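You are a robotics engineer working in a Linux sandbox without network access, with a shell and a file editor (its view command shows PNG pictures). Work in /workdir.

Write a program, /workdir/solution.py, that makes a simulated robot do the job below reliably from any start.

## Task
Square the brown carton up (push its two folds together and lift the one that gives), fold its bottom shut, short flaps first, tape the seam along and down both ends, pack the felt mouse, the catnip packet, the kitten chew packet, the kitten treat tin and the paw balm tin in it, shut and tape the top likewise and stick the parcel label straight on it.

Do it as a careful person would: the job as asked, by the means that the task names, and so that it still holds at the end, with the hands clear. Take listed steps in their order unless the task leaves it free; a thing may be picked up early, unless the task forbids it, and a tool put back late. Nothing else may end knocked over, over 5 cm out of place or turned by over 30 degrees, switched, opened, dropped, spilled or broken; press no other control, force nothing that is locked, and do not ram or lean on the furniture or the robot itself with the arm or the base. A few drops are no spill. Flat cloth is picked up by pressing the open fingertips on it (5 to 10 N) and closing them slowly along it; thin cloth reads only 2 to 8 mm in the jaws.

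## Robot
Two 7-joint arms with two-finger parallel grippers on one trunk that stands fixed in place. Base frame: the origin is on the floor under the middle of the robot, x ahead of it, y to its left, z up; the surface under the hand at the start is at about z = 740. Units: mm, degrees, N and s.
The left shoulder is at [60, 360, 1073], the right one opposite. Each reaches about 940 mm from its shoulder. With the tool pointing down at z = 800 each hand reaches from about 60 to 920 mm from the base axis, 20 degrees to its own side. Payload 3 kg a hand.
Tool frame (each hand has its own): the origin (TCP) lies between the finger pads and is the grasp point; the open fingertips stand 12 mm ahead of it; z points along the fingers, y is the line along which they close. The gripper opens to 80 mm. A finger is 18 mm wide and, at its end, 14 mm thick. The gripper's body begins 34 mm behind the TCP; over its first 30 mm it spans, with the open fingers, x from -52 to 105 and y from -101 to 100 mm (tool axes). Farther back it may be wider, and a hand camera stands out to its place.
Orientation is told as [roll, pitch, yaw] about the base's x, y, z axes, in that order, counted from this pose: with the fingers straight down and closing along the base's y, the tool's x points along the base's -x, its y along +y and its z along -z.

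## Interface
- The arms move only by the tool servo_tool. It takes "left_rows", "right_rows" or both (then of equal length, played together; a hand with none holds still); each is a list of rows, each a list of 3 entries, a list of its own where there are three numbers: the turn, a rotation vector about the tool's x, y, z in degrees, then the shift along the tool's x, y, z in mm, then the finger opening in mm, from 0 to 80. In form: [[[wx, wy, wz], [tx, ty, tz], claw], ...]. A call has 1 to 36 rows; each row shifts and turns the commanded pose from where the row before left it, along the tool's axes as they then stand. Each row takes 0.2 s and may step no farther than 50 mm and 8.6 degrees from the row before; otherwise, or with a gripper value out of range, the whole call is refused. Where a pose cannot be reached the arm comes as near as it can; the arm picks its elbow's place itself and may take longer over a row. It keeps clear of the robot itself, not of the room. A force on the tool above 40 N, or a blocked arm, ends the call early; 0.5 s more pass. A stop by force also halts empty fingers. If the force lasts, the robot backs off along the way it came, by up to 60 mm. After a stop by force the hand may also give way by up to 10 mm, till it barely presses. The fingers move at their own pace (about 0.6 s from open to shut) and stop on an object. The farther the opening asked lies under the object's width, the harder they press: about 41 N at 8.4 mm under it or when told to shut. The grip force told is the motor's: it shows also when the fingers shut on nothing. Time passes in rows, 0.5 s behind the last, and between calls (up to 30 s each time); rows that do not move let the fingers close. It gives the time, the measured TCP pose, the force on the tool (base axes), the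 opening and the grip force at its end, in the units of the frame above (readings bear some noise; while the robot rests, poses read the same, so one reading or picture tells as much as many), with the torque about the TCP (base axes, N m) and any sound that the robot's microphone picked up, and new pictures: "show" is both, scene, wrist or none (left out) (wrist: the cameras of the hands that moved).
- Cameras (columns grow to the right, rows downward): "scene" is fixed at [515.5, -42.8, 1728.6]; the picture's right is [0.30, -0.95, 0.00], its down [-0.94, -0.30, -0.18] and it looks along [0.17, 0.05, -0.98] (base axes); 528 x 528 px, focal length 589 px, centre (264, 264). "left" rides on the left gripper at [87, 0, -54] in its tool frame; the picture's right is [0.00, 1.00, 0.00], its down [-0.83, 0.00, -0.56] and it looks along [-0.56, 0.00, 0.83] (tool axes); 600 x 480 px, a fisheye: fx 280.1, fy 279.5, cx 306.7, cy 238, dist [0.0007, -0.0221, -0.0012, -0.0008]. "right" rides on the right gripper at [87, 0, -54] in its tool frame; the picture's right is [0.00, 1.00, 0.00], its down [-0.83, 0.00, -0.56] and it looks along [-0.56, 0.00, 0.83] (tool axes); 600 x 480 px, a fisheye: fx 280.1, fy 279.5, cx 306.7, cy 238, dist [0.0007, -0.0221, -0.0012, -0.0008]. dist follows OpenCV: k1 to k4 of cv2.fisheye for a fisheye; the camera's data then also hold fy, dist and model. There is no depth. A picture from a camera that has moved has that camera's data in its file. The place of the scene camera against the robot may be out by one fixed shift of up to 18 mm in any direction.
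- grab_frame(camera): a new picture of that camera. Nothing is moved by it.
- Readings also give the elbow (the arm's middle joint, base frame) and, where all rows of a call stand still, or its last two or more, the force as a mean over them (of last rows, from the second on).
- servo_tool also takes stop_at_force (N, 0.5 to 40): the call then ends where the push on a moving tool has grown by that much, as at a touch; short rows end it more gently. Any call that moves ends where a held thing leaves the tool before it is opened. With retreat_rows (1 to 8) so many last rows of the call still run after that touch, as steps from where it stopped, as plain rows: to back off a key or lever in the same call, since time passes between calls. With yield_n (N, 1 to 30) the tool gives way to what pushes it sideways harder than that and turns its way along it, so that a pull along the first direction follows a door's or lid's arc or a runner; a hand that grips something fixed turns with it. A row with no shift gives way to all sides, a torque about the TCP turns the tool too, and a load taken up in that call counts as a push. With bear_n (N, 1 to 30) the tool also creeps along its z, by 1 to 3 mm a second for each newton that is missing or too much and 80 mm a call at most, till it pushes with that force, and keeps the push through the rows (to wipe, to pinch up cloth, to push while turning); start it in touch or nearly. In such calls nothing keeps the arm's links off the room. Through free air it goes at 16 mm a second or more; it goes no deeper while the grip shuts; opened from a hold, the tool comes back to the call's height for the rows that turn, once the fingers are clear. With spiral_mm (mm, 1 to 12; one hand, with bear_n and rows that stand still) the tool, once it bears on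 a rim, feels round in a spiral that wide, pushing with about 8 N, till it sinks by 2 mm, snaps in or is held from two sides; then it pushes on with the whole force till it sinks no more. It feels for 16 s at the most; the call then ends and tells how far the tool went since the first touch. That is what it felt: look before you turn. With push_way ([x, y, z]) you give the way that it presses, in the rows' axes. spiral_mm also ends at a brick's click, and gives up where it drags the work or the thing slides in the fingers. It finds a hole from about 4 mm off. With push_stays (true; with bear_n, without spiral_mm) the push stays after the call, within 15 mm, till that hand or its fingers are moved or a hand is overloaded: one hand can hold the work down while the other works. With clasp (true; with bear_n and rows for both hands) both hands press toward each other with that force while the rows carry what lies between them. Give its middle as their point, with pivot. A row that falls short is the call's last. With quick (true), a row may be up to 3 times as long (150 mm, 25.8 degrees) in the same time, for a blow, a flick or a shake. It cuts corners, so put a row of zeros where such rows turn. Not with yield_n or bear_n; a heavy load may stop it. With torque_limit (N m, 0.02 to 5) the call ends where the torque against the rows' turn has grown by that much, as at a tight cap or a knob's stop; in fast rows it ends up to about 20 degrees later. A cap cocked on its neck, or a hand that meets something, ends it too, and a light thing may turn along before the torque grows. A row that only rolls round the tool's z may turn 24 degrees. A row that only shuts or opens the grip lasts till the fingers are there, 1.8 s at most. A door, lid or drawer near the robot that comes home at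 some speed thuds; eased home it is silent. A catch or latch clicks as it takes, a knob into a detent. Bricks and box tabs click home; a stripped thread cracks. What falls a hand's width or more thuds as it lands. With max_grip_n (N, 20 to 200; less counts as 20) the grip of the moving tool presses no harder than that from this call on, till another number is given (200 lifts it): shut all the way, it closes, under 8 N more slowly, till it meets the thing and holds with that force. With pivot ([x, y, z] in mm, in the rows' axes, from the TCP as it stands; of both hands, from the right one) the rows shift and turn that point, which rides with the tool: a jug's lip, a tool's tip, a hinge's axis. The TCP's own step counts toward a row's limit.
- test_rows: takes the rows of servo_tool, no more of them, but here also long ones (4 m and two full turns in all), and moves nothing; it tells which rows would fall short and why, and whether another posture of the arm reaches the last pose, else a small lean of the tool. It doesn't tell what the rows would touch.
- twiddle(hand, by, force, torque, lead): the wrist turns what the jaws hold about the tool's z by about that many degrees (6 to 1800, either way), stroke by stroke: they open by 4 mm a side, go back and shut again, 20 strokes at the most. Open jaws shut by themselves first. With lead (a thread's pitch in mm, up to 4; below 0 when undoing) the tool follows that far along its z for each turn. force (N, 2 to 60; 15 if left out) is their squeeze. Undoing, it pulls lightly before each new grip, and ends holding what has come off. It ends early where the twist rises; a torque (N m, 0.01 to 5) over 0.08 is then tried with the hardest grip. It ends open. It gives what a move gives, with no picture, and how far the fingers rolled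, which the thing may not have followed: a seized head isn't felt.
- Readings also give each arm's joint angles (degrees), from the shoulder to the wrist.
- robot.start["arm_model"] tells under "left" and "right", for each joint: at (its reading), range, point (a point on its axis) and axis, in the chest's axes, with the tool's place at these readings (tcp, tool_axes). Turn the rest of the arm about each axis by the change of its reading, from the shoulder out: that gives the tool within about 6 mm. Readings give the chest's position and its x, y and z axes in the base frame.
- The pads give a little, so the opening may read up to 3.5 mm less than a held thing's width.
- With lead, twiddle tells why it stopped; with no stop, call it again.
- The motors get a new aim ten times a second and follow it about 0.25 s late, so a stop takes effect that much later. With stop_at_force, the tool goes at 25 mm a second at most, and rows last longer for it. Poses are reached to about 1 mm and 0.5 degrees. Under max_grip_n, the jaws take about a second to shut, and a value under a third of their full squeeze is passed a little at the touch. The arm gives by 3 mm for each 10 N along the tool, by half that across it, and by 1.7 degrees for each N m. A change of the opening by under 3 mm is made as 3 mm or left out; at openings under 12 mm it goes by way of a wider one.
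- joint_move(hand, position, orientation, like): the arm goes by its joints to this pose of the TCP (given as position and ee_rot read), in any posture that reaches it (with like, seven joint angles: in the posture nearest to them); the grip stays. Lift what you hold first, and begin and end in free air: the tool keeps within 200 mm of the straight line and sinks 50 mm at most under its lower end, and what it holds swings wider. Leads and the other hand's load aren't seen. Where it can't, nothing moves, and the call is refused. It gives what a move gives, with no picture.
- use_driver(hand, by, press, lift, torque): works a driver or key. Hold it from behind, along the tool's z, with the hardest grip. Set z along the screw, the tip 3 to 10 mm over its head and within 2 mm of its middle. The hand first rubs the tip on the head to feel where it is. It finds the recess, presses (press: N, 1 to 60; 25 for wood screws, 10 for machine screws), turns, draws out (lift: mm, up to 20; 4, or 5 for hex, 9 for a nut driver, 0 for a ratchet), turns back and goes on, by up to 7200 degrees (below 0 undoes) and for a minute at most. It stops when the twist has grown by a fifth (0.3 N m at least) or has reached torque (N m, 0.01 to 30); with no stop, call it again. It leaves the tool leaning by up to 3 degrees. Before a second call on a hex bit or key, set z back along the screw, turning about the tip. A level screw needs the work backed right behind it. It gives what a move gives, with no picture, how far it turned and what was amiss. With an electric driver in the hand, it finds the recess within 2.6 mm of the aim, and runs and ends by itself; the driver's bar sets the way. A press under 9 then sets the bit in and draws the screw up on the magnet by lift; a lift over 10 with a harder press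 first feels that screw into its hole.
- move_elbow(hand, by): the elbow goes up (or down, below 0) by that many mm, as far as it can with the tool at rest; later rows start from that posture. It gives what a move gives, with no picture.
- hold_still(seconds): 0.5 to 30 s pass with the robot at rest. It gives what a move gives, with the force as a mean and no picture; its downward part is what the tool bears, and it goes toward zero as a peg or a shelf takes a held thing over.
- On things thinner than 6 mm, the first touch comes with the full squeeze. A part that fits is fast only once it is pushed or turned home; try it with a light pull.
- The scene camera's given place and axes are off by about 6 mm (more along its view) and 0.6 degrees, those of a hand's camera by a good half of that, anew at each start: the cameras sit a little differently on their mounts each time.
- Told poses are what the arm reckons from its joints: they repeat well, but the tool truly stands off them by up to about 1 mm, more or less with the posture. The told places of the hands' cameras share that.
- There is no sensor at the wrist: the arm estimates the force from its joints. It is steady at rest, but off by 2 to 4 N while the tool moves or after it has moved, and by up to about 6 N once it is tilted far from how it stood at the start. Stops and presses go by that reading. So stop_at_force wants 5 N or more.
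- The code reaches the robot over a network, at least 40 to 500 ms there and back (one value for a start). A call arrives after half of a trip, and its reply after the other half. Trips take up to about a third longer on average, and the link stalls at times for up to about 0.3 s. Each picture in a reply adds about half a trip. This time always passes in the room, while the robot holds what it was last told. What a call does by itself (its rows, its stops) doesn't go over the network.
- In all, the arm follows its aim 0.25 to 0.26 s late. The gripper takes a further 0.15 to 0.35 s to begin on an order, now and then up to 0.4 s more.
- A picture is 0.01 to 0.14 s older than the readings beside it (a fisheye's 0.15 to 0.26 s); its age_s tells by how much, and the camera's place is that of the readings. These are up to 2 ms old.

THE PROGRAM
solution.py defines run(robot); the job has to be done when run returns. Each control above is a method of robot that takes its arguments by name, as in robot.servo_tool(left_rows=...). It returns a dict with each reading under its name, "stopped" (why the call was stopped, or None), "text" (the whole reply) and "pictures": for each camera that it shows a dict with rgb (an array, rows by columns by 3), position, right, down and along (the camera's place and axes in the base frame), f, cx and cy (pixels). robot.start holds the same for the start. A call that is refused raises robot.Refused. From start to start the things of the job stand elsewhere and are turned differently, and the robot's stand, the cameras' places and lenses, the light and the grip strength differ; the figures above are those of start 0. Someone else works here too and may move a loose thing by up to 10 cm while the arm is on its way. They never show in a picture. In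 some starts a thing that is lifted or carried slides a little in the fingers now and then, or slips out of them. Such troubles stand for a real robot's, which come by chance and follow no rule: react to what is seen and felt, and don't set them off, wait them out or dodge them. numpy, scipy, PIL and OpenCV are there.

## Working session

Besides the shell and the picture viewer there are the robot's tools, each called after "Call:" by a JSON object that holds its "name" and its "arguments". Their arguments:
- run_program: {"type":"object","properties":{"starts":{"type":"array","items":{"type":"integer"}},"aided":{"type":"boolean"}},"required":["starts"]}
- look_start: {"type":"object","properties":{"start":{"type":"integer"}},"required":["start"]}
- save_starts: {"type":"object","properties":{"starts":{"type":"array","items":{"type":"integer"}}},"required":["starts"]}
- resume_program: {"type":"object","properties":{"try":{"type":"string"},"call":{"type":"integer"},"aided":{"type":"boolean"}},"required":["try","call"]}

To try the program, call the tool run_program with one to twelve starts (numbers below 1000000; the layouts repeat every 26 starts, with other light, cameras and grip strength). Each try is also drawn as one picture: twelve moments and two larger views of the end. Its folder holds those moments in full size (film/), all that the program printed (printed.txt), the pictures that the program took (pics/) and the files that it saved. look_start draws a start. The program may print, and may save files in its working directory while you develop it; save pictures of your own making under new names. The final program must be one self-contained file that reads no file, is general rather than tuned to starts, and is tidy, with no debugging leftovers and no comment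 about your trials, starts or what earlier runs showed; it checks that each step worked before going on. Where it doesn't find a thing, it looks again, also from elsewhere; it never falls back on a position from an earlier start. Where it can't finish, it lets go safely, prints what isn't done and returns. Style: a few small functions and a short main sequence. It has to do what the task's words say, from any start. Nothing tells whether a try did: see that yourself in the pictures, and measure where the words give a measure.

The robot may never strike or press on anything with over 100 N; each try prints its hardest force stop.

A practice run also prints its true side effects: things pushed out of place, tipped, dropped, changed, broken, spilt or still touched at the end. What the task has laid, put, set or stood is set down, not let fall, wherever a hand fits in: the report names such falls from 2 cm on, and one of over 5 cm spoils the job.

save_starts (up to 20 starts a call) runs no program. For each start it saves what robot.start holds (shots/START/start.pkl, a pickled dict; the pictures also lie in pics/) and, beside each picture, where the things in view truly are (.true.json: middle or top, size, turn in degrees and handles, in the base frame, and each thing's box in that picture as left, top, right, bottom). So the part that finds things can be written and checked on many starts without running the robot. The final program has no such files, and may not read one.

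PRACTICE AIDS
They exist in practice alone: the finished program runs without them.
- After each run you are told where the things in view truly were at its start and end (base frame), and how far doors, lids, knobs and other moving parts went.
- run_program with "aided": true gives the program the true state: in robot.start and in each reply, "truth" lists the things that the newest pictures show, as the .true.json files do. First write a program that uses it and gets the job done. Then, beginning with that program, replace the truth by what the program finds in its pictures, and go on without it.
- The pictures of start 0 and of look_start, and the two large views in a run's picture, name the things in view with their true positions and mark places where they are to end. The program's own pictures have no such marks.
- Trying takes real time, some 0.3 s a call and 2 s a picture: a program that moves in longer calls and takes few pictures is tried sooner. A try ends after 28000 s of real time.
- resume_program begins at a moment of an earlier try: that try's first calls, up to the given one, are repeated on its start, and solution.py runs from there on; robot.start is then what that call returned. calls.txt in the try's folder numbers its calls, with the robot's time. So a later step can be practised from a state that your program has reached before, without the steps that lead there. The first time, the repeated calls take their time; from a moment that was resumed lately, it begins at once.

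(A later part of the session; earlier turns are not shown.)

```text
truly, at the start (base frame, mm): brown carton middle [713.0, -43.0, 742.0], turned -108.0 degrees; felt mouse middle [664.0, 127.0, 762.0], turned -1.0 degrees; brown carton inside top [676.0, -31.0, 828.0], turned -108.0 degrees; catnip packet middle [841.0, 265.0, 766.0], turned -89.0 degrees; kitten chew packet middle [757.0, 268.0, 767.0], turned -94.0 degrees; kitten treat tin middle [839.0, 145.0, 771.0], turned -91.0 degrees; paw balm tin middle [760.0, 168.0, 764.0], turned -91.0 degrees; parcel label middle [587.0, 252.0, 825.0], turned -91.0 degrees; brown carton back bottom flap middle [577.0, -178.0, 752.0], turned to 0.0 degrees (shut 90.0, open 0.0); brown carton right bottom flap middle [573.0, -203.0, 745.0], turned to -0.0 degrees (shut 90.0, open 0.0); label feeder middle [613.0, 251.0, 787.0], turned -91.0 degrees; brown carton back wall middle [661.0, -205.0, 752.0], turned to 178.0 degrees (shut 90.0, open 0.0); brown carton right wall middle [654.0, -229.0, 745.0], turned to 2.0 degrees (shut 90.0, open 0.0); brown carton front bottom flap middle [629.0, -16.0, 742.0], turned to 0.0 degrees (shut 90.0, open 0.0); brown carton left bottom flap middle [640.0, 7.0, 749.0], turned to 0.0 degrees (shut 90.0, open 0.0); brown carton back top flap middle [746.0, -232.0, 752.0], turned to 0.0 degrees (shut 90.0, open 0.0)
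truly, at the end (base frame, mm): brown carton middle [600.0, -217.0, 787.0], turned 160.0 degrees; parcel label middle [619.0, -178.0, 835.0], turned -110.0 degrees; brown carton front top flap middle [614.0, -177.0, 833.0], turned to 90.2 degrees (shut 90.0, open 0.0); label feeder middle [614.0, 251.0, 787.0], turned -91.0 degrees; blue tape gun middle [686.0, -431.0, 779.0], turned 1.0 degrees; brown carton left top flap middle [690.0, -159.0, 829.0], turned to 89.9 degrees (shut 90.0, open 0.0); tape gun board middle [692.0, -431.0, 745.0], turned -91.0 degrees; tea towel middle [450.0, 652.0, 882.0], its own corners [[283.0, 765.0, 880.0], [285.0, 761.0, 882.0], [292.0, 762.0, 883.0], [296.0, 762.0, 886.0]], 27% lying open; brown carton right top flap middle [562.0, -110.0, 829.0], turned to 89.9 degrees (shut 90.0, open 0.0); brown carton back top flap middle [638.0, -92.0, 833.0], turned to 90.2 degrees (shut 90.0, open 0.0); brown carton left wall middle [731.0, -172.0, 787.0], turned to 87.7 degrees (shut 90.0, open 0.0); goods board middle [704.0, 208.0, 745.0], turned -91.0 degrees; brown carton right wall middle [521.0, -96.0, 787.0], turned to 87.7 degrees (shut 90.0, open 0.0)
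truly, parts that move: brown carton back bottom flap turns from 90 (shut) to 0 (open) degrees: 0 at the start, -34.6 to 90.3 on the way, 90 at the end; brown carton right bottom flap turns from 90 (shut) to 0 (open) degrees: -0 at the start, -0 to 91.2 on the way, 89.7 at the end; brown carton back wall turns from 90 (shut) to 0 (open) degrees: 178 at the start, 45 to 178 on the way, 92.3 at the end; brown carton right wall turns from 90 (shut) to 0 (open) degrees: 2 at the start, 2 to 135 on the way, 87.7 at the end; brown carton front bottom flap turns from 90 (shut) to 0 (open) degrees: 0 at the start, -1.5 to 90.3 on the way, 90 at the end; brown carton left bottom flap turns from 90 (shut) to 0 (open) degrees: 0 at the start, 0 to 91.6 on the way, 89.7 at the end; brown carton back top flap turns from 90 (shut) to 0 (open) degrees: 0 at the start, -35.3 to 90.3 on the way, 90.2 at the end; brown carton right top flap turns from 90 (shut) to 0 (open) degrees: -0 at the start, -0 to 91.2 on the way, 89.9 at the end
While trying to pack the catnip packet: the hand met something on its way to the catnip packet.
The tape gun has slid in the fingers.
The parcel is done.

start 1017: the program ran to its end; ended at 1146 s after 540 calls; force stops 0; side effects: none; picture: runs/129_start1017/film.png
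truly, at the start (base frame, mm): brown carton middle [673.0, -16.0, 742.0], turned -83.0 degrees; felt mouse middle [661.0, 173.0, 762.0], turned 0.0 degrees; brown carton inside top [634.0, -21.0, 828.0], turned -83.0 degrees; catnip packet middle [836.0, 313.0, 766.0], turned -88.0 degrees; kitten chew packet middle [752.0, 315.0, 767.0], turned -93.0 degrees; kitten treat tin middle [836.0, 193.0, 771.0], turned -90.0 degrees; paw balm tin middle [756.0, 215.0, 764.0], turned -90.0 degrees; parcel label middle [583.0, 297.0, 825.0], turned -90.0 degrees; label feeder middle [609.0, 297.0, 787.0], turned -90.0 degrees; brown carton back bottom flap middle [606.0, -196.0, 752.0], turned to 0.0 degrees (shut 90.0, open 0.0); brown carton right bottom flap middle [613.0, -220.0, 745.0], turned to -0.0 degrees (shut 90.0, open 0.0); brown carton front bottom flap middle [585.0, -27.0, 742.0], turned to 0.0 degrees (shut 90.0, open 0.0); brown carton left bottom flap middle [585.0, -2.0, 749.0], turned to 0.0 degrees (shut 90.0, open 0.0); goods board middle [700.0, 255.0, 745.0], turned -90.0 degrees; brown carton back wall middle [694.0, -185.0, 752.0], turned to 178.0 degrees (shut 90.0, open 0.0); brown carton right wall middle [697.0, -210.0, 745.0], turned to 2.0 degrees (shut 90.0, open 0.0)
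truly, at the end (base frame, mm): brown carton middle [606.0, -213.0, 787.0], turned 161.0 degrees; parcel label middle [617.0, -167.0, 835.0], turned -108.0 degrees; label feeder middle [609.0, 297.0, 787.0], turned -90.0 degrees; blue tape gun middle [667.0, -387.0, 779.0], turned 10.0 degrees; brown carton front top flap middle [620.0, -172.0, 833.0], turned to 90.2 degrees (shut 90.0, open 0.0); tape gun board middle [673.0, -386.0, 745.0], turned -83.0 degrees; brown carton left top flap middle [695.0, -153.0, 829.0], turned to 89.9 degrees (shut 90.0, open 0.0); brown carton right top flap middle [566.0, -106.0, 829.0], turned to 89.9 degrees (shut 90.0, open 0.0); goods board middle [700.0, 255.0, 745.0], turned -90.0 degrees; brown carton back top flap middle [642.0, -87.0, 833.0], turned to 90.2 degrees (shut 90.0, open 0.0); brown carton left wall middle [737.0, -165.0, 787.0], turned to 87.7 degrees (shut 90.0, open 0.0); tea towel middle [450.0, 702.0, 882.0], its own corners [[283.0, 815.0, 880.0], [285.0, 811.0, 882.0], [292.0, 812.0, 883.0], [296.0, 812.0, 886.0]], 27% lying open; brown carton right wall middle [525.0, -93.0, 787.0], turned to 87.7 degrees (shut 90.0, open 0.0)
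truly, parts that move: brown carton back bottom flap turns from 90 (shut) to 0 (open) degrees: 0 at the start, -35.6 to 90.3 on the way, 90 at the end; brown carton right bottom flap turns from 90 (shut) to 0 (open) degrees: -0 at the start, -0 to 91.3 on the way, 89.7 at the end; brown carton front bottom flap turns from 90 (shut) to 0 (open) degrees: 0 at the start, -1.5 to 90.3 on the way, 90 at the end; brown carton left bottom flap turns from 90 (shut) to 0 (open) degrees: 0 at the start, 0 to 92.2 on the way, 89.7 at the end; brown carton back wall turns from 90 (shut) to 0 (open) degrees: 178 at the start, 45 to 178 on the way, 92.3 at the end; brown carton right wall turns from 90 (shut) to 0 (open) degrees: 2 at the start, 2 to 135 on the way, 87.7 at the end; brown carton right top flap turns from 90 (shut) to 0 (open) degrees: -0 at the start, -1.3 to 91.3 on the way, 89.9 at the end; brown carton back top flap turns from 90 (shut) to 0 (open) degrees: 0 at the start, -34.7 to 90.3 on the way, 90.2 at the end
The tape gun has slid in the fingers.
The tape gun has slid in the fingers.
The parcel is done.

start 1018: the program ran to its end; ended at 1202 s after 548 calls; force stops 0; side effects: none; picture: runs/129_start1018/film.png
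truly, at the start (base frame, mm): brown carton middle [627.0, -23.0, 742.0], turned -56.0 degrees; felt mouse middle [661.0, 173.0, 762.0], turned 0.0 degrees; brown carton inside top [594.0, -45.0, 828.0], turned -56.0 degrees; catnip packet middle [836.0, 313.0, 766.0], turned -88.0 degrees; kitten chew packet middle [752.0, 315.0, 767.0], turned -93.0 degrees; kitten treat tin middle [836.0, 193.0, 771.0], turned -90.0 degrees; paw balm tin middle [756.0, 215.0, 764.0], turned -90.0 degrees; parcel label middle [583.0, 297.0, 825.0], turned -90.0 degrees; brown carton back bottom flap middle [647.0, -214.0, 752.0], turned to 0.0 degrees (shut 90.0, open 0.0); brown carton front bottom flap middle [553.0, -73.0, 742.0], turned to 0.0 degrees (shut 90.0, open 0.0); brown carton left bottom flap middle [542.0, -50.0, 749.0], turned to 0.0 degrees (shut 90.0, open 0.0); brown carton back wall middle [721.0, -165.0, 752.0], turned to 178.0 degrees (shut 90.0, open 0.0); brown carton right bottom flap middle [665.0, -233.0, 745.0], turned to -0.0 degrees (shut 90.0, open 0.0); brown carton left wall middle [613.0, -2.0, 749.0], turned to 2.0 degrees (shut 90.0, open 0.0); label feeder middle [609.0, 297.0, 787.0], turned -90.0 degrees; brown carton back top flap middle [795.0, -115.0, 752.0], turned to 0.0 degrees (shut 90.0, open 0.0)
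truly, at the end (base frame, mm): brown carton middle [594.0, -215.0, 871.0], turned -20.0 degrees; felt mouse middle [661.0, 173.0, 762.0], turned 0.0 degrees; brown carton inside top [624.0, -134.0, 911.0], turned -20.0 degrees; catnip packet middle [836.0, 313.0, 766.0], turned -88.0 degrees; kitten chew packet middle [752.0, 315.0, 767.0], turned -93.0 degrees; kitten treat tin middle [836.0, 193.0, 771.0], turned -90.0 degrees; paw balm tin middle [756.0, 215.0, 764.0], turned -90.0 degrees; parcel label middle [583.0, 297.0, 825.0], turned -90.0 degrees; brown carton front bottom flap middle [609.0, -175.0, 917.0], turned to 90.2 degrees (shut 90.0, open 0.0); brown carton right bottom flap middle [692.0, -157.0, 913.0], turned to 90.0 degrees (shut 90.0, open 0.0); label feeder middle [609.0, 297.0, 787.0], turned -90.0 degrees; brown carton left bottom flap middle [562.0, -113.0, 913.0], turned to 89.9 degrees (shut 90.0, open 0.0); brown carton right wall middle [732.0, -173.0, 871.0], turned to 87.8 degrees (shut 90.0, open 0.0); blue tape gun middle [664.0, -444.0, 779.0], turned 9.0 degrees; brown carton back bottom flap middle [645.0, -95.0, 917.0], turned to 90.2 degrees (shut 90.0, open 0.0); brown carton front top flap middle [594.0, -215.0, 783.0], turned to 0.5 degrees (shut 90.0, open 0.0)
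truly, parts that move: brown carton back bottom flap turns from 90 (shut) to 0 (open) degrees: 0 at the start, -35.3 to 90.3 on the way, 90.2 at the end; brown carton front bottom flap turns from 90 (shut) to 0 (open) degrees: 0 at the start, -1.5 to 90.3 on the way, 90.2 at the end; brown carton left bottom flap turns from 90 (shut) to 0 (open) degrees: 0 at the start, 0 to 92.5 on the way, 89.9 at the end; brown carton back wall turns from 90 (shut) to 0 (open) degrees: 178 at the start, 45 to 178 on the way, 92.2 at the end; brown carton right bottom flap turns from 90 (shut) to 0 (open) degrees: -0 at the start, -0 to 92.7 on the way, 90 at the end; brown carton left wall turns from 90 (shut) to 0 (open) degrees: 2 at the start, 2 to 135 on the way, 87.8 at the end; brown carton back top flap turns from 90 (shut) to 0 (open) degrees: 0 at the start, 0 to 1.4 on the way, 0.4 at the end; brown carton left top flap turns from 90 (shut) to 0 (open) degrees: 0 at the start, 0 to 0 on the way, -0 at the end
While trying to shut and tape its bottom: there is no tape on the near end.
While trying to shut and tape its bottom: the long flaps are not held shut.
While trying to shut and tape its bottom: there is no tape on the near end.
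While trying to shut and tape its bottom: the long flaps are not held shut.
While trying to shut and tape its bottom: there is no tape on the near end.
While trying to shut and tape its bottom: the long flaps are not held shut.
While trying to shut and tape its bottom: there is no tape on the near end.
Not done: shut and tape its bottom, lay it over, stand it upright, pack the felt mouse, pack the catnip packet, pack the kitten chew packet, pack the kitten treat tin, pack the paw balm tin, shut and tape its top, stick the label on.

start 1019: the program ran to its end; ended at 1452 s after 686 calls; force stops 0; side effects: none; picture: runs/129_start1019/film.png
truly, at the start (base frame, mm): brown carton middle [714.0, -48.0, 742.0], turned -81.0 degrees; felt mouse middle [717.0, 126.0, 762.0], turned 0.0 degrees; brown carton inside top [675.0, -54.0, 828.0], turned -81.0 degrees; catnip packet middle [892.0, 266.0, 766.0], turned -88.0 degrees; kitten chew packet middle [808.0, 268.0, 767.0], turned -93.0 degrees; kitten treat tin middle [892.0, 146.0, 771.0], turned -90.0 degrees; paw balm tin middle [812.0, 168.0, 764.0], turned -90.0 degrees; parcel label middle [639.0, 250.0, 825.0], turned -90.0 degrees; label feeder middle [665.0, 250.0, 787.0], turned -90.0 degrees; brown carton back bottom flap middle [652.0, -229.0, 752.0], turned to 0.0 degrees (shut 90.0, open 0.0); brown carton front bottom flap middle [626.0, -61.0, 742.0], turned to 0.0 degrees (shut 90.0, open 0.0); brown carton left bottom flap middle [626.0, -36.0, 749.0], turned to 0.0 degrees (shut 90.0, open 0.0); brown carton back wall middle [740.0, -216.0, 752.0], turned to 178.0 degrees (shut 90.0, open 0.0); brown carton right bottom flap middle [660.0, -254.0, 745.0], turned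 to -0.0 degrees (shut 90.0, open 0.0); brown carton left wall middle [710.0, -23.0, 749.0], turned to 2.0 degrees (shut 90.0, open 0.0); brown carton right wall middle [744.0, -241.0, 745.0], turned to 2.0 degrees (shut 90.0, open 0.0)
truly, at the end (base frame, mm): brown carton middle [600.0, -218.0, 787.0], turned 160.0 degrees; parcel label middle [610.0, -174.0, 835.0], turned -110.0 degrees; brown carton front top flap middle [615.0, -177.0, 833.0], turned to 90.2 degrees (shut 90.0, open 0.0); label feeder middle [665.0, 250.0, 787.0], turned -90.0 degrees; blue tape gun middle [716.0, -453.0, 779.0], turned -10.0 degrees; brown carton left top flap middle [691.0, -161.0, 829.0], turned to 89.9 degrees (shut 90.0, open 0.0); tea towel middle [500.0, 652.0, 882.0], its own corners [[333.0, 765.0, 880.0], [335.0, 761.0, 882.0], [342.0, 762.0, 883.0], [346.0, 762.0, 886.0]], 27% lying open; tape gun board middle [721.0, -454.0, 745.0], turned -103.0 degrees; brown carton right top flap middle [563.0, -110.0, 829.0], turned to 89.9 degrees (shut 90.0, open 0.0); brown carton back top flap middle [639.0, -93.0, 833.0], turned to 90.2 degrees (shut 90.0, open 0.0); brown carton left wall middle [732.0, -174.0, 787.0], turned to 87.7 degrees (shut 90.0, open 0.0); goods board middle [756.0, 208.0, 745.0], turned -90.0 degrees; brown carton right wall middle [522.0, -96.0, 787.0], turned to 87.7 degrees (shut 90.0, open 0.0); ironing board middle [400.0, 650.0, 439.0], turned 0.0 degrees
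truly, parts that move: brown carton back bottom flap turns from 90 (shut) to 0 (open) degrees: 0 at the start, -35.3 to 90.3 on the way, 90 at the end; brown carton front bottom flap turns from 90 (shut) to 0 (open) degrees: 0 at the start, -1.5 to 90.3 on the way, 90 at the end; brown carton left bottom flap turns from 90 (shut) to 0 (open) degrees: 0 at the start, 0 to 91.3 on the way, 89.7 at the end; brown carton back wall turns from 90 (shut) to 0 (open) degrees: 178 at the start, 45 to 178 on the way, 92.3 at the end; brown carton right bottom flap turns from 90 (shut) to 0 (open) degrees: -0 at the start, -0 to 91.2 on the way, 89.7 at the end; brown carton left wall turns from 90 (shut) to 0 (open) degrees: 2 at the start, 2 to 135 on the way, 87.7 at the end; brown carton right wall turns from 90 (shut) to 0 (open) degrees: 2 at the start, 2 to 135 on the way, 87.7 at the end; brown carton back top flap turns from 90 (shut) to 0 (open) degrees: 0 at the start, -35 to 90.3 on the way, 90.2 at the end
While trying to shut and tape its bottom: there is no tape on the near end.
While trying to shut and tape its bottom: the long flaps are not held shut.
While trying to shut and tape its bottom: the long flaps are not held shut.
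While trying to pack the paw balm tin: the paw balm tin is not well in the fingers.
The parcel is done.

start 1020: the program ran to its end; ended at 1488 s after 796 calls; force stops 0; side effects: none; picture: runs/129_start1020/film.png
truly, at the start (base frame, mm): brown carton middle [720.0, 2.0, 742.0], turned -105.0 degrees; felt mouse middle [661.0, 173.0, 762.0], turned 0.0 degrees; brown carton inside top [681.0, 12.0, 828.0], turned -105.0 degrees; catnip packet middle [836.0, 313.0, 766.0], turned -88.0 degrees; kitten chew packet middle [752.0, 315.0, 767.0], turned -93.0 degrees; kitten treat tin middle [836.0, 193.0, 771.0], turned -90.0 degrees; paw balm tin middle [756.0, 215.0, 764.0], turned -90.0 degrees; parcel label middle [583.0, 297.0, 825.0], turned -90.0 degrees; label feeder middle [609.0, 297.0, 787.0], turned -90.0 degrees; brown carton back bottom flap middle [589.0, -139.0, 752.0], turned to 0.0 degrees (shut 90.0, open 0.0); brown carton right bottom flap middle [587.0, -164.0, 745.0], turned to -0.0 degrees (shut 90.0, open 0.0); goods board middle [700.0, 255.0, 745.0], turned -90.0 degrees; brown carton back wall middle [675.0, -162.0, 752.0], turned to 178.0 degrees (shut 90.0, open 0.0); brown carton front bottom flap middle [634.0, 25.0, 742.0], turned to 0.0 degrees (shut 90.0, open 0.0); brown carton right wall middle [668.0, -186.0, 745.0], turned to 2.0 degrees (shut 90.0, open 0.0); brown carton left bottom flap middle [644.0, 49.0, 749.0], turned to 0.0 degrees (shut 90.0, open 0.0)
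truly, at the end (base frame, mm): brown carton middle [595.0, -212.0, 871.0], turned -20.0 degrees; felt mouse middle [661.0, 173.0, 762.0], turned 0.0 degrees; brown carton inside top [625.0, -131.0, 911.0], turned -20.0 degrees; catnip packet middle [836.0, 313.0, 766.0], turned -88.0 degrees; kitten chew packet middle [752.0, 315.0, 767.0], turned -93.0 degrees; kitten treat tin middle [836.0, 193.0, 771.0], turned -90.0 degrees; paw balm tin middle [756.0, 215.0, 764.0], turned -90.0 degrees; parcel label middle [583.0, 297.0, 825.0], turned -90.0 degrees; brown carton front bottom flap middle [610.0, -171.0, 917.0], turned to 90.2 degrees (shut 90.0, open 0.0); brown carton right bottom flap middle [692.0, -154.0, 913.0], turned to 89.9 degrees (shut 90.0, open 0.0); label feeder middle [609.0, 297.0, 787.0], turned -90.0 degrees; blue tape gun middle [654.0, -383.0, 779.0], turned 4.0 degrees; brown carton left bottom flap middle [563.0, -109.0, 913.0], turned to 89.9 degrees (shut 90.0, open 0.0); brown carton right wall middle [732.0, -170.0, 871.0], turned to 87.9 degrees (shut 90.0, open 0.0); brown carton back bottom flap middle [645.0, -92.0, 917.0], turned to 90.2 degrees (shut 90.0, open 0.0); brown carton front top flap middle [595.0, -212.0, 783.0], turned to 0.6 degrees (shut 90.0, open 0.0)
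truly, parts that move: brown carton back bottom flap turns from 90 (shut) to 0 (open) degrees: 0 at the start, -35.3 to 90.2 on the way, 90.2 at the end; brown carton right bottom flap turns from 90 (shut) to 0 (open) degrees: -0 at the start, -0 to 92 on the way, 89.9 at the end; brown carton back wall turns from 90 (shut) to 0 (open) degrees: 178 at the start, 45 to 178 on the way, 92.1 at the end; brown carton front bottom flap turns from 90 (shut) to 0 (open) degrees: 0 at the start, -1.5 to 90.3 on the way, 90.2 at the end; brown carton right wall turns from 90 (shut) to 0 (open) degrees: 2 at the start, 2 to 135 on the way, 87.9 at the end; brown carton left bottom flap turns from 90 (shut) to 0 (open) degrees: 0 at the start, 0 to 92 on the way, 89.9 at the end; brown carton right top flap turns from 90 (shut) to 0 (open) degrees: -0 at the start, -0 to -0 on the way, 0 at the end; brown carton back top flap turns from 90 (shut) to 0 (open) degrees: 0 at the start, 0 to 7.8 on the way, 0.4 at the end
While trying to shut and tape its bottom: there is no tape on the near end.
While trying to shut and tape its bottom: there is no tape on the near end.
While trying to shut and tape its bottom: there is no tape on the near end.
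While trying to shut and tape its bottom: there is no tape on the near end.
While trying to shut and tape its bottom: there is no tape on the near end.
While trying to shut and tape its bottom: there is no tape on the near end.
While trying to shut and tape its bottom: there is no tape on the near end.
Not done: shut and tape its bottom, lay it over, stand it upright, pack the felt mouse, pack the catnip packet, pack the kitten chew packet, pack the kitten treat tin, pack the paw balm tin, shut and tape its top, stick the label on.

start 1021: the program ran to its end; ended at 1044 s after 544 calls; force stops 0; side effects: none; picture: runs/129_start1021/film.png
truly, at the start (base frame, mm): brown carton middle [706.0, 20.0, 742.0], turned -95.0 degrees; felt mouse middle [661.0, 223.0, 762.0], turned 0.0 degrees; brown carton inside top [666.0, 23.0, 828.0], turned -95.0 degrees; catnip packet middle [836.0, 363.0, 766.0], turned -88.0 degrees; kitten chew packet middle [752.0, 365.0, 767.0], turned -93.0 degrees; kitten treat tin middle [836.0, 243.0, 771.0], turned -90.0 degrees; paw balm tin middle [756.0, 265.0, 764.0], turned -90.0 degrees; parcel label middle [583.0, 347.0, 825.0], turned -90.0 degrees; tea towel middle [450.0, 752.0, 882.0], its own corners [[283.0, 865.0, 880.0], [285.0, 861.0, 882.0], [292.0, 862.0, 883.0], [296.0, 862.0, 886.0]], 27% lying open; ironing board middle [350.0, 750.0, 439.0], turned 0.0 degrees; brown carton back bottom flap middle [604.0, -142.0, 752.0], turned to 0.0 degrees (shut 90.0, open 0.0); brown carton right bottom flap middle [605.0, -168.0, 745.0], turned to -0.0 degrees (shut 90.0, open 0.0); brown carton back wall middle [692.0, -150.0, 752.0], turned to 178.0 degrees (shut 90.0, open 0.0); brown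 carton back top flap middle [781.0, -157.0, 752.0], turned to 0.0 degrees (shut 90.0, open 0.0); brown carton front bottom flap middle [617.0, 27.0, 742.0], turned to 0.0 degrees (shut 90.0, open 0.0); brown carton left bottom flap middle [623.0, 52.0, 749.0], turned to 0.0 degrees (shut 90.0, open 0.0)
truly, at the end (base frame, mm): brown carton middle [600.0, -217.0, 787.0], turned 160.0 degrees; parcel label middle [611.0, -174.0, 835.0], turned -110.0 degrees; label feeder middle [609.0, 347.0, 787.0], turned -90.0 degrees; blue tape gun middle [670.0, -381.0, 779.0], turned -11.0 degrees; brown carton front top flap middle [615.0, -176.0, 833.0], turned to 90.2 degrees (shut 90.0, open 0.0); brown carton left top flap middle [690.0, -159.0, 829.0], turned to 89.9 degrees (shut 90.0, open 0.0); tape gun board middle [676.0, -382.0, 745.0], turned -104.0 degrees; goods board middle [700.0, 305.0, 745.0], turned -90.0 degrees; brown carton right top flap middle [562.0, -110.0, 829.0], turned to 89.9 degrees (shut 90.0, open 0.0); brown carton back top flap middle [638.0, -92.0, 833.0], turned to 90.2 degrees (shut 90.0, open 0.0); brown carton left wall middle [732.0, -171.0, 787.0], turned to 87.7 degrees (shut 90.0, open 0.0); brown carton right wall middle [521.0, -96.0, 787.0], turned to 87.7 degrees (shut 90.0, open 0.0)
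truly, parts that move: brown carton back bottom flap turns from 90 (shut) to 0 (open) degrees: 0 at the start, -34.9 to 90.3 on the way, 90 at the end; brown carton right bottom flap turns from 90 (shut) to 0 (open) degrees: -0 at the start, -0 to 92.1 on the way, 89.7 at the end; brown carton back wall turns from 90 (shut) to 0 (open) degrees: 178 at the start, 45.2 to 178 on the way, 92.3 at the end; brown carton back top flap turns from 90 (shut) to 0 (open) degrees: 0 at the start, -35.1 to 90.3 on the way, 90.2 at the end; brown carton front bottom flap turns from 90 (shut) to 0 (open) degrees: 0 at the start, -1.5 to 90.3 on the way, 90 at the end; brown carton left bottom flap turns from 90 (shut) to 0 (open) degrees: 0 at the start, 0 to 92.2 on the way, 89.7 at the end; brown carton left wall turns from 90 (shut) to 0 (open) degrees: 2 at the start, 2 to 134.8 on the way, 87.7 at the end; brown carton right wall turns from 90 (shut) to 0 (open) degrees: 2 at the start, 2 to 134.8 on the way, 87.7 at the end
While trying to pack the felt mouse: stopped in row 4 (left hand): the held thing left the tool; the commanded pose is now the measured one.
While trying to pack the felt mouse: stopped in row 4 (left hand): the held thing left the tool; the commanded pose is now the measured one.
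The parcel is done.

start 1022: the program ran to its end; ended at 1102 s after 534 calls; force stops 0; side effects: none; picture: runs/129_start1022/film.png
truly, at the start (base frame, mm): brown carton middle [739.0, 27.0, 742.0], turned -111.0 degrees; felt mouse middle [711.0, 223.0, 762.0], turned 0.0 degrees; brown carton inside top [702.0, 41.0, 828.0], turned -111.0 degrees; catnip packet middle [886.0, 363.0, 766.0], turned -88.0 degrees; kitten chew packet middle [802.0, 365.0, 767.0], turned -93.0 degrees; kitten treat tin middle [886.0, 243.0, 771.0], turned -90.0 degrees; paw balm tin middle [806.0, 265.0, 764.0], turned -90.0 degrees; parcel label middle [633.0, 347.0, 825.0], turned -90.0 degrees; brown carton back bottom flap middle [596.0, -100.0, 752.0], turned to 0.0 degrees (shut 90.0, open 0.0); brown carton right bottom flap middle [591.0, -125.0, 745.0], turned to -0.0 degrees (shut 90.0, open 0.0); brown carton back wall middle [679.0, -132.0, 752.0], turned to 178.0 degrees (shut 90.0, open 0.0); label feeder middle [659.0, 347.0, 787.0], turned -90.0 degrees; brown carton back top flap middle [762.0, -163.0, 752.0], turned to 0.0 degrees (shut 90.0, open 0.0); brown carton front bottom flap middle [656.0, 58.0, 742.0], turned to 0.0 degrees (shut 90.0, open 0.0); brown carton left bottom flap middle [669.0, 81.0, 749.0], turned to 0.0 degrees (shut 90.0, open 0.0); brown carton left wall middle [748.0, 50.0, 749.0], turned to 2.0 degrees (shut 90.0, open 0.0)
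truly, at the end (base frame, mm): brown carton middle [597.0, -215.0, 787.0], turned 159.0 degrees; parcel label middle [611.0, -172.0, 835.0], turned -110.0 degrees; label feeder middle [659.0, 347.0, 787.0], turned -90.0 degrees; brown carton front top flap middle [613.0, -175.0, 833.0], turned to 90.2 degrees (shut 90.0, open 0.0); brown carton left top flap middle [689.0, -159.0, 829.0], turned to 89.9 degrees (shut 90.0, open 0.0); brown carton right top flap middle [561.0, -107.0, 829.0], turned to 89.9 degrees (shut 90.0, open 0.0); goods board middle [750.0, 305.0, 745.0], turned -90.0 degrees; brown carton back top flap middle [638.0, -91.0, 833.0], turned to 90.2 degrees (shut 90.0, open 0.0); brown carton left wall middle [730.0, -173.0, 787.0], turned to 87.7 degrees (shut 90.0, open 0.0); blue tape gun middle [831.0, -402.0, 779.0], turned 10.0 degrees; tape gun board middle [835.0, -401.0, 745.0], turned -82.0 degrees; brown carton right wall middle [521.0, -93.0, 787.0], turned to 87.7 degrees (shut 90.0, open 0.0)
truly, parts that move: brown carton back bottom flap turns from 90 (shut) to 0 (open) degrees: 0 at the start, -35 to 90.3 on the way, 90 at the end; brown carton right bottom flap turns from 90 (shut) to 0 (open) degrees: -0 at the start, -0 to 90.8 on the way, 89.7 at the end; brown carton back wall turns from 90 (shut) to 0 (open) degrees: 178 at the start, 45 to 178 on the way, 92.3 at the end; brown carton back top flap turns from 90 (shut) to 0 (open) degrees: 0 at the start, -34.8 to 90.3 on the way, 90.2 at the end; brown carton front bottom flap turns from 90 (shut) to 0 (open) degrees: 0 at the start, -1.5 to 90.3 on the way, 90 at the end; brown carton left bottom flap turns from 90 (shut) to 0 (open) degrees: 0 at the start, 0 to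 91.1 on the way, 89.7 at the end; brown carton left wall turns from 90 (shut) to 0 (open) degrees: 2 at the start, 2 to 135 on the way, 87.7 at the end; brown carton right top flap turns from 90 (shut) to 0 (open) degrees: -0 at the start, -1 to 91 on the way, 89.9 at the end
While trying to pack the felt mouse: the felt mouse is not well in the fingers.
The parcel is done.

start 1023: the program ran to its end; ended at 1066 s after 496 calls; force stops 0; side effects: none; picture: runs/129_start1023/film.png
truly, at the start (base frame, mm): felt mouse middle [711.0, 223.0, 762.0], turned 0.0 degrees; brown carton inside top [691.0, 52.0, 828.0], turned -104.0 degrees; catnip packet middle [886.0, 363.0, 766.0], turned -88.0 degrees; kitten chew packet middle [802.0, 365.0, 767.0], turned -93.0 degrees; kitten treat tin middle [886.0, 243.0, 771.0], turned -90.0 degrees; paw balm tin middle [806.0, 265.0, 764.0], turned -90.0 degrees; parcel label middle [633.0, 347.0, 825.0], turned -90.0 degrees; label feeder middle [659.0, 347.0, 787.0], turned -90.0 degrees; brown carton back wall middle [689.0, -122.0, 752.0], turned to 178.0 degrees (shut 90.0, open 0.0); brown carton right wall middle [682.0, -147.0, 745.0], turned to 2.0 degrees (shut 90.0, open 0.0); brown carton back bottom flap middle [602.0, -101.0, 752.0], turned to 0.0 degrees (shut 90.0, open 0.0); brown carton right bottom flap middle [600.0, -126.0, 745.0], turned to -0.0 degrees (shut 90.0, open 0.0); brown carton back top flap middle [775.0, -144.0, 752.0], turned to 0.0 degrees (shut 90.0, open 0.0); brown carton right top flap middle [765.0, -167.0, 745.0], turned to -0.0 degrees (shut 90.0, open 0.0); blue tape gun middle [759.0, -402.0, 779.0], turned -2.0 degrees; goods board middle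 [750.0, 305.0, 745.0], turned -90.0 degrees
truly, at the end (base frame, mm): brown carton middle [603.0, -216.0, 787.0], turned 160.0 degrees; parcel label middle [613.0, -173.0, 835.0], turned -110.0 degrees; label feeder middle [659.0, 347.0, 787.0], turned -90.0 degrees; brown carton front top flap middle [618.0, -175.0, 833.0], turned to 90.2 degrees (shut 90.0, open 0.0); brown carton left top flap middle [693.0, -157.0, 829.0], turned to 89.9 degrees (shut 90.0, open 0.0); blue tape gun middle [760.0, -404.0, 779.0], turned 0.0 degrees; brown carton right top flap middle [565.0, -109.0, 829.0], turned to 89.9 degrees (shut 90.0, open 0.0); tape gun board middle [764.0, -402.0, 745.0], turned -94.0 degrees; goods board middle [750.0, 305.0, 745.0], turned -90.0 degrees; brown carton back top flap middle [641.0, -91.0, 833.0], turned to 90.2 degrees (shut 90.0, open 0.0); brown carton left wall middle [735.0, -170.0, 787.0], turned to 87.7 degrees (shut 90.0, open 0.0); brown carton right wall middle [524.0, -95.0, 787.0], turned to 87.7 degrees (shut 90.0, open 0.0)
truly, parts that move: brown carton back wall turns from 90 (shut) to 0 (open) degrees: 178 at the start, 45 to 178 on the way, 92.3 at the end; brown carton right wall turns from 90 (shut) to 0 (open) degrees: 2 at the start, 2 to 135 on the way, 87.7 at the end; brown carton back bottom flap turns from 90 (shut) to 0 (open) degrees: 0 at the start, -35.2 to 90.3 on the way, 90 at the end; brown carton right bottom flap turns from 90 (shut) to 0 (open) degrees: -0 at the start, -0 to 90.8 on the way, 89.7 at the end; brown carton back top flap turns from 90 (shut) to 0 (open) degrees: 0 at the start, -34.7 to 90.3 on the way, 90.2 at the end; brown carton right top flap turns from 90 (shut) to 0 (open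) degrees: -0 at the start, -1.3 to 91.6 on the way, 89.9 at the end; brown carton left bottom flap turns from 90 (shut) to 0 (open) degrees: 0 at the start, 0 to 90.9 on the way, 89.7 at the end; brown carton front bottom flap turns from 90 (shut) to 0 (open) degrees: 0 at the start, -1.5 to 90.3 on the way, 90 at the end
The parcel is done.

start 1024: the program ran to its end; ended at 933 s after 489 calls; force stops 0; side effects: none; picture: runs/129_start1024/film.png
truly, at the start (base frame, mm): brown carton middle [628.0, -12.0, 742.0], turned -102.0 degrees; felt mouse middle [661.0, 173.0, 762.0], turned 0.0 degrees; brown carton inside top [589.0, -4.0, 828.0], turned -102.0 degrees; catnip packet middle [836.0, 313.0, 766.0], turned -88.0 degrees; kitten chew packet middle [752.0, 315.0, 767.0], turned -93.0 degrees; kitten treat tin middle [836.0, 193.0, 771.0], turned -90.0 degrees; paw balm tin middle [756.0, 215.0, 764.0], turned -90.0 degrees; parcel label middle [583.0, 297.0, 825.0], turned -90.0 degrees; label feeder middle [609.0, 297.0, 787.0], turned -90.0 degrees; brown carton back bottom flap middle [505.0, -159.0, 752.0], turned to 0.0 degrees (shut 90.0, open 0.0); goods board middle [700.0, 255.0, 745.0], turned -90.0 degrees; brown carton front bottom flap middle [541.0, 7.0, 742.0], turned to 0.0 degrees (shut 90.0, open 0.0); brown carton right bottom flap middle [504.0, -185.0, 745.0], turned to -0.0 degrees (shut 90.0, open 0.0); brown carton left bottom flap middle [550.0, 30.0, 749.0], turned to 0.0 degrees (shut 90.0, open 0.0); brown carton back wall middle [592.0, -178.0, 752.0], turned to 178.0 degrees (shut 90.0, open 0.0); brown carton right wall middle [587.0, -203.0, 745.0], turned to 2.0 degrees (shut 90.0,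 open 0.0)
truly, at the end (base frame, mm): brown carton middle [603.0, -216.0, 787.0], turned 160.0 degrees; parcel label middle [614.0, -173.0, 835.0], turned -110.0 degrees; label feeder middle [609.0, 297.0, 787.0], turned -90.0 degrees; brown carton front top flap middle [618.0, -176.0, 833.0], turned to 90.2 degrees (shut 90.0, open 0.0); brown carton left top flap middle [694.0, -158.0, 829.0], turned to 89.9 degrees (shut 90.0, open 0.0); blue tape gun middle [771.0, -441.0, 779.0], turned -5.0 degrees; brown carton right top flap middle [565.0, -109.0, 829.0], turned to 89.9 degrees (shut 90.0, open 0.0); goods board middle [700.0, 255.0, 745.0], turned -90.0 degrees; brown carton back top flap middle [641.0, -91.0, 833.0], turned to 90.2 degrees (shut 90.0, open 0.0); brown carton left wall middle [735.0, -171.0, 787.0], turned to 87.7 degrees (shut 90.0, open 0.0); tape gun board middle [776.0, -442.0, 745.0], turned -98.0 degrees; tea towel middle [450.0, 702.0, 882.0], its own corners [[283.0, 815.0, 880.0], [285.0, 811.0, 882.0], [292.0, 812.0, 883.0], [296.0, 812.0, 886.0]], 27% lying open; brown carton right wall middle [524.0, -96.0, 787.0], turned to 87.7 degrees (shut 90.0, open 0.0)
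truly, parts that move: brown carton back bottom flap turns from 90 (shut) to 0 (open) degrees: 0 at the start, -35.3 to 90.3 on the way, 90 at the end; brown carton front bottom flap turns from 90 (shut) to 0 (open) degrees: 0 at the start, -1.5 to 90.3 on the way, 90 at the end; brown carton right bottom flap turns from 90 (shut) to 0 (open) degrees: -0 at the start, -0 to 91.8 on the way, 89.7 at the end; brown carton left bottom flap turns from 90 (shut) to 0 (open) degrees: 0 at the start, 0 to 91.7 on the way, 89.7 at the end; brown carton back wall turns from 90 (shut) to 0 (open) degrees: 178 at the start, 45 to 178 on the way, 92.3 at the end; brown carton right wall turns from 90 (shut) to 0 (open) degrees: 2 at the start, 2 to 135 on the way, 87.7 at the end; brown carton right top flap turns from 90 (shut) to 0 (open) degrees: -0 at the start, -0.6 to 91.1 on the way, 89.9 at the end; brown carton back top flap turns from 90 (shut) to 0 (open) degrees: 0 at the start, -34.6 to 90.3 on the way, 90.2 at the end
The parcel is done.
```

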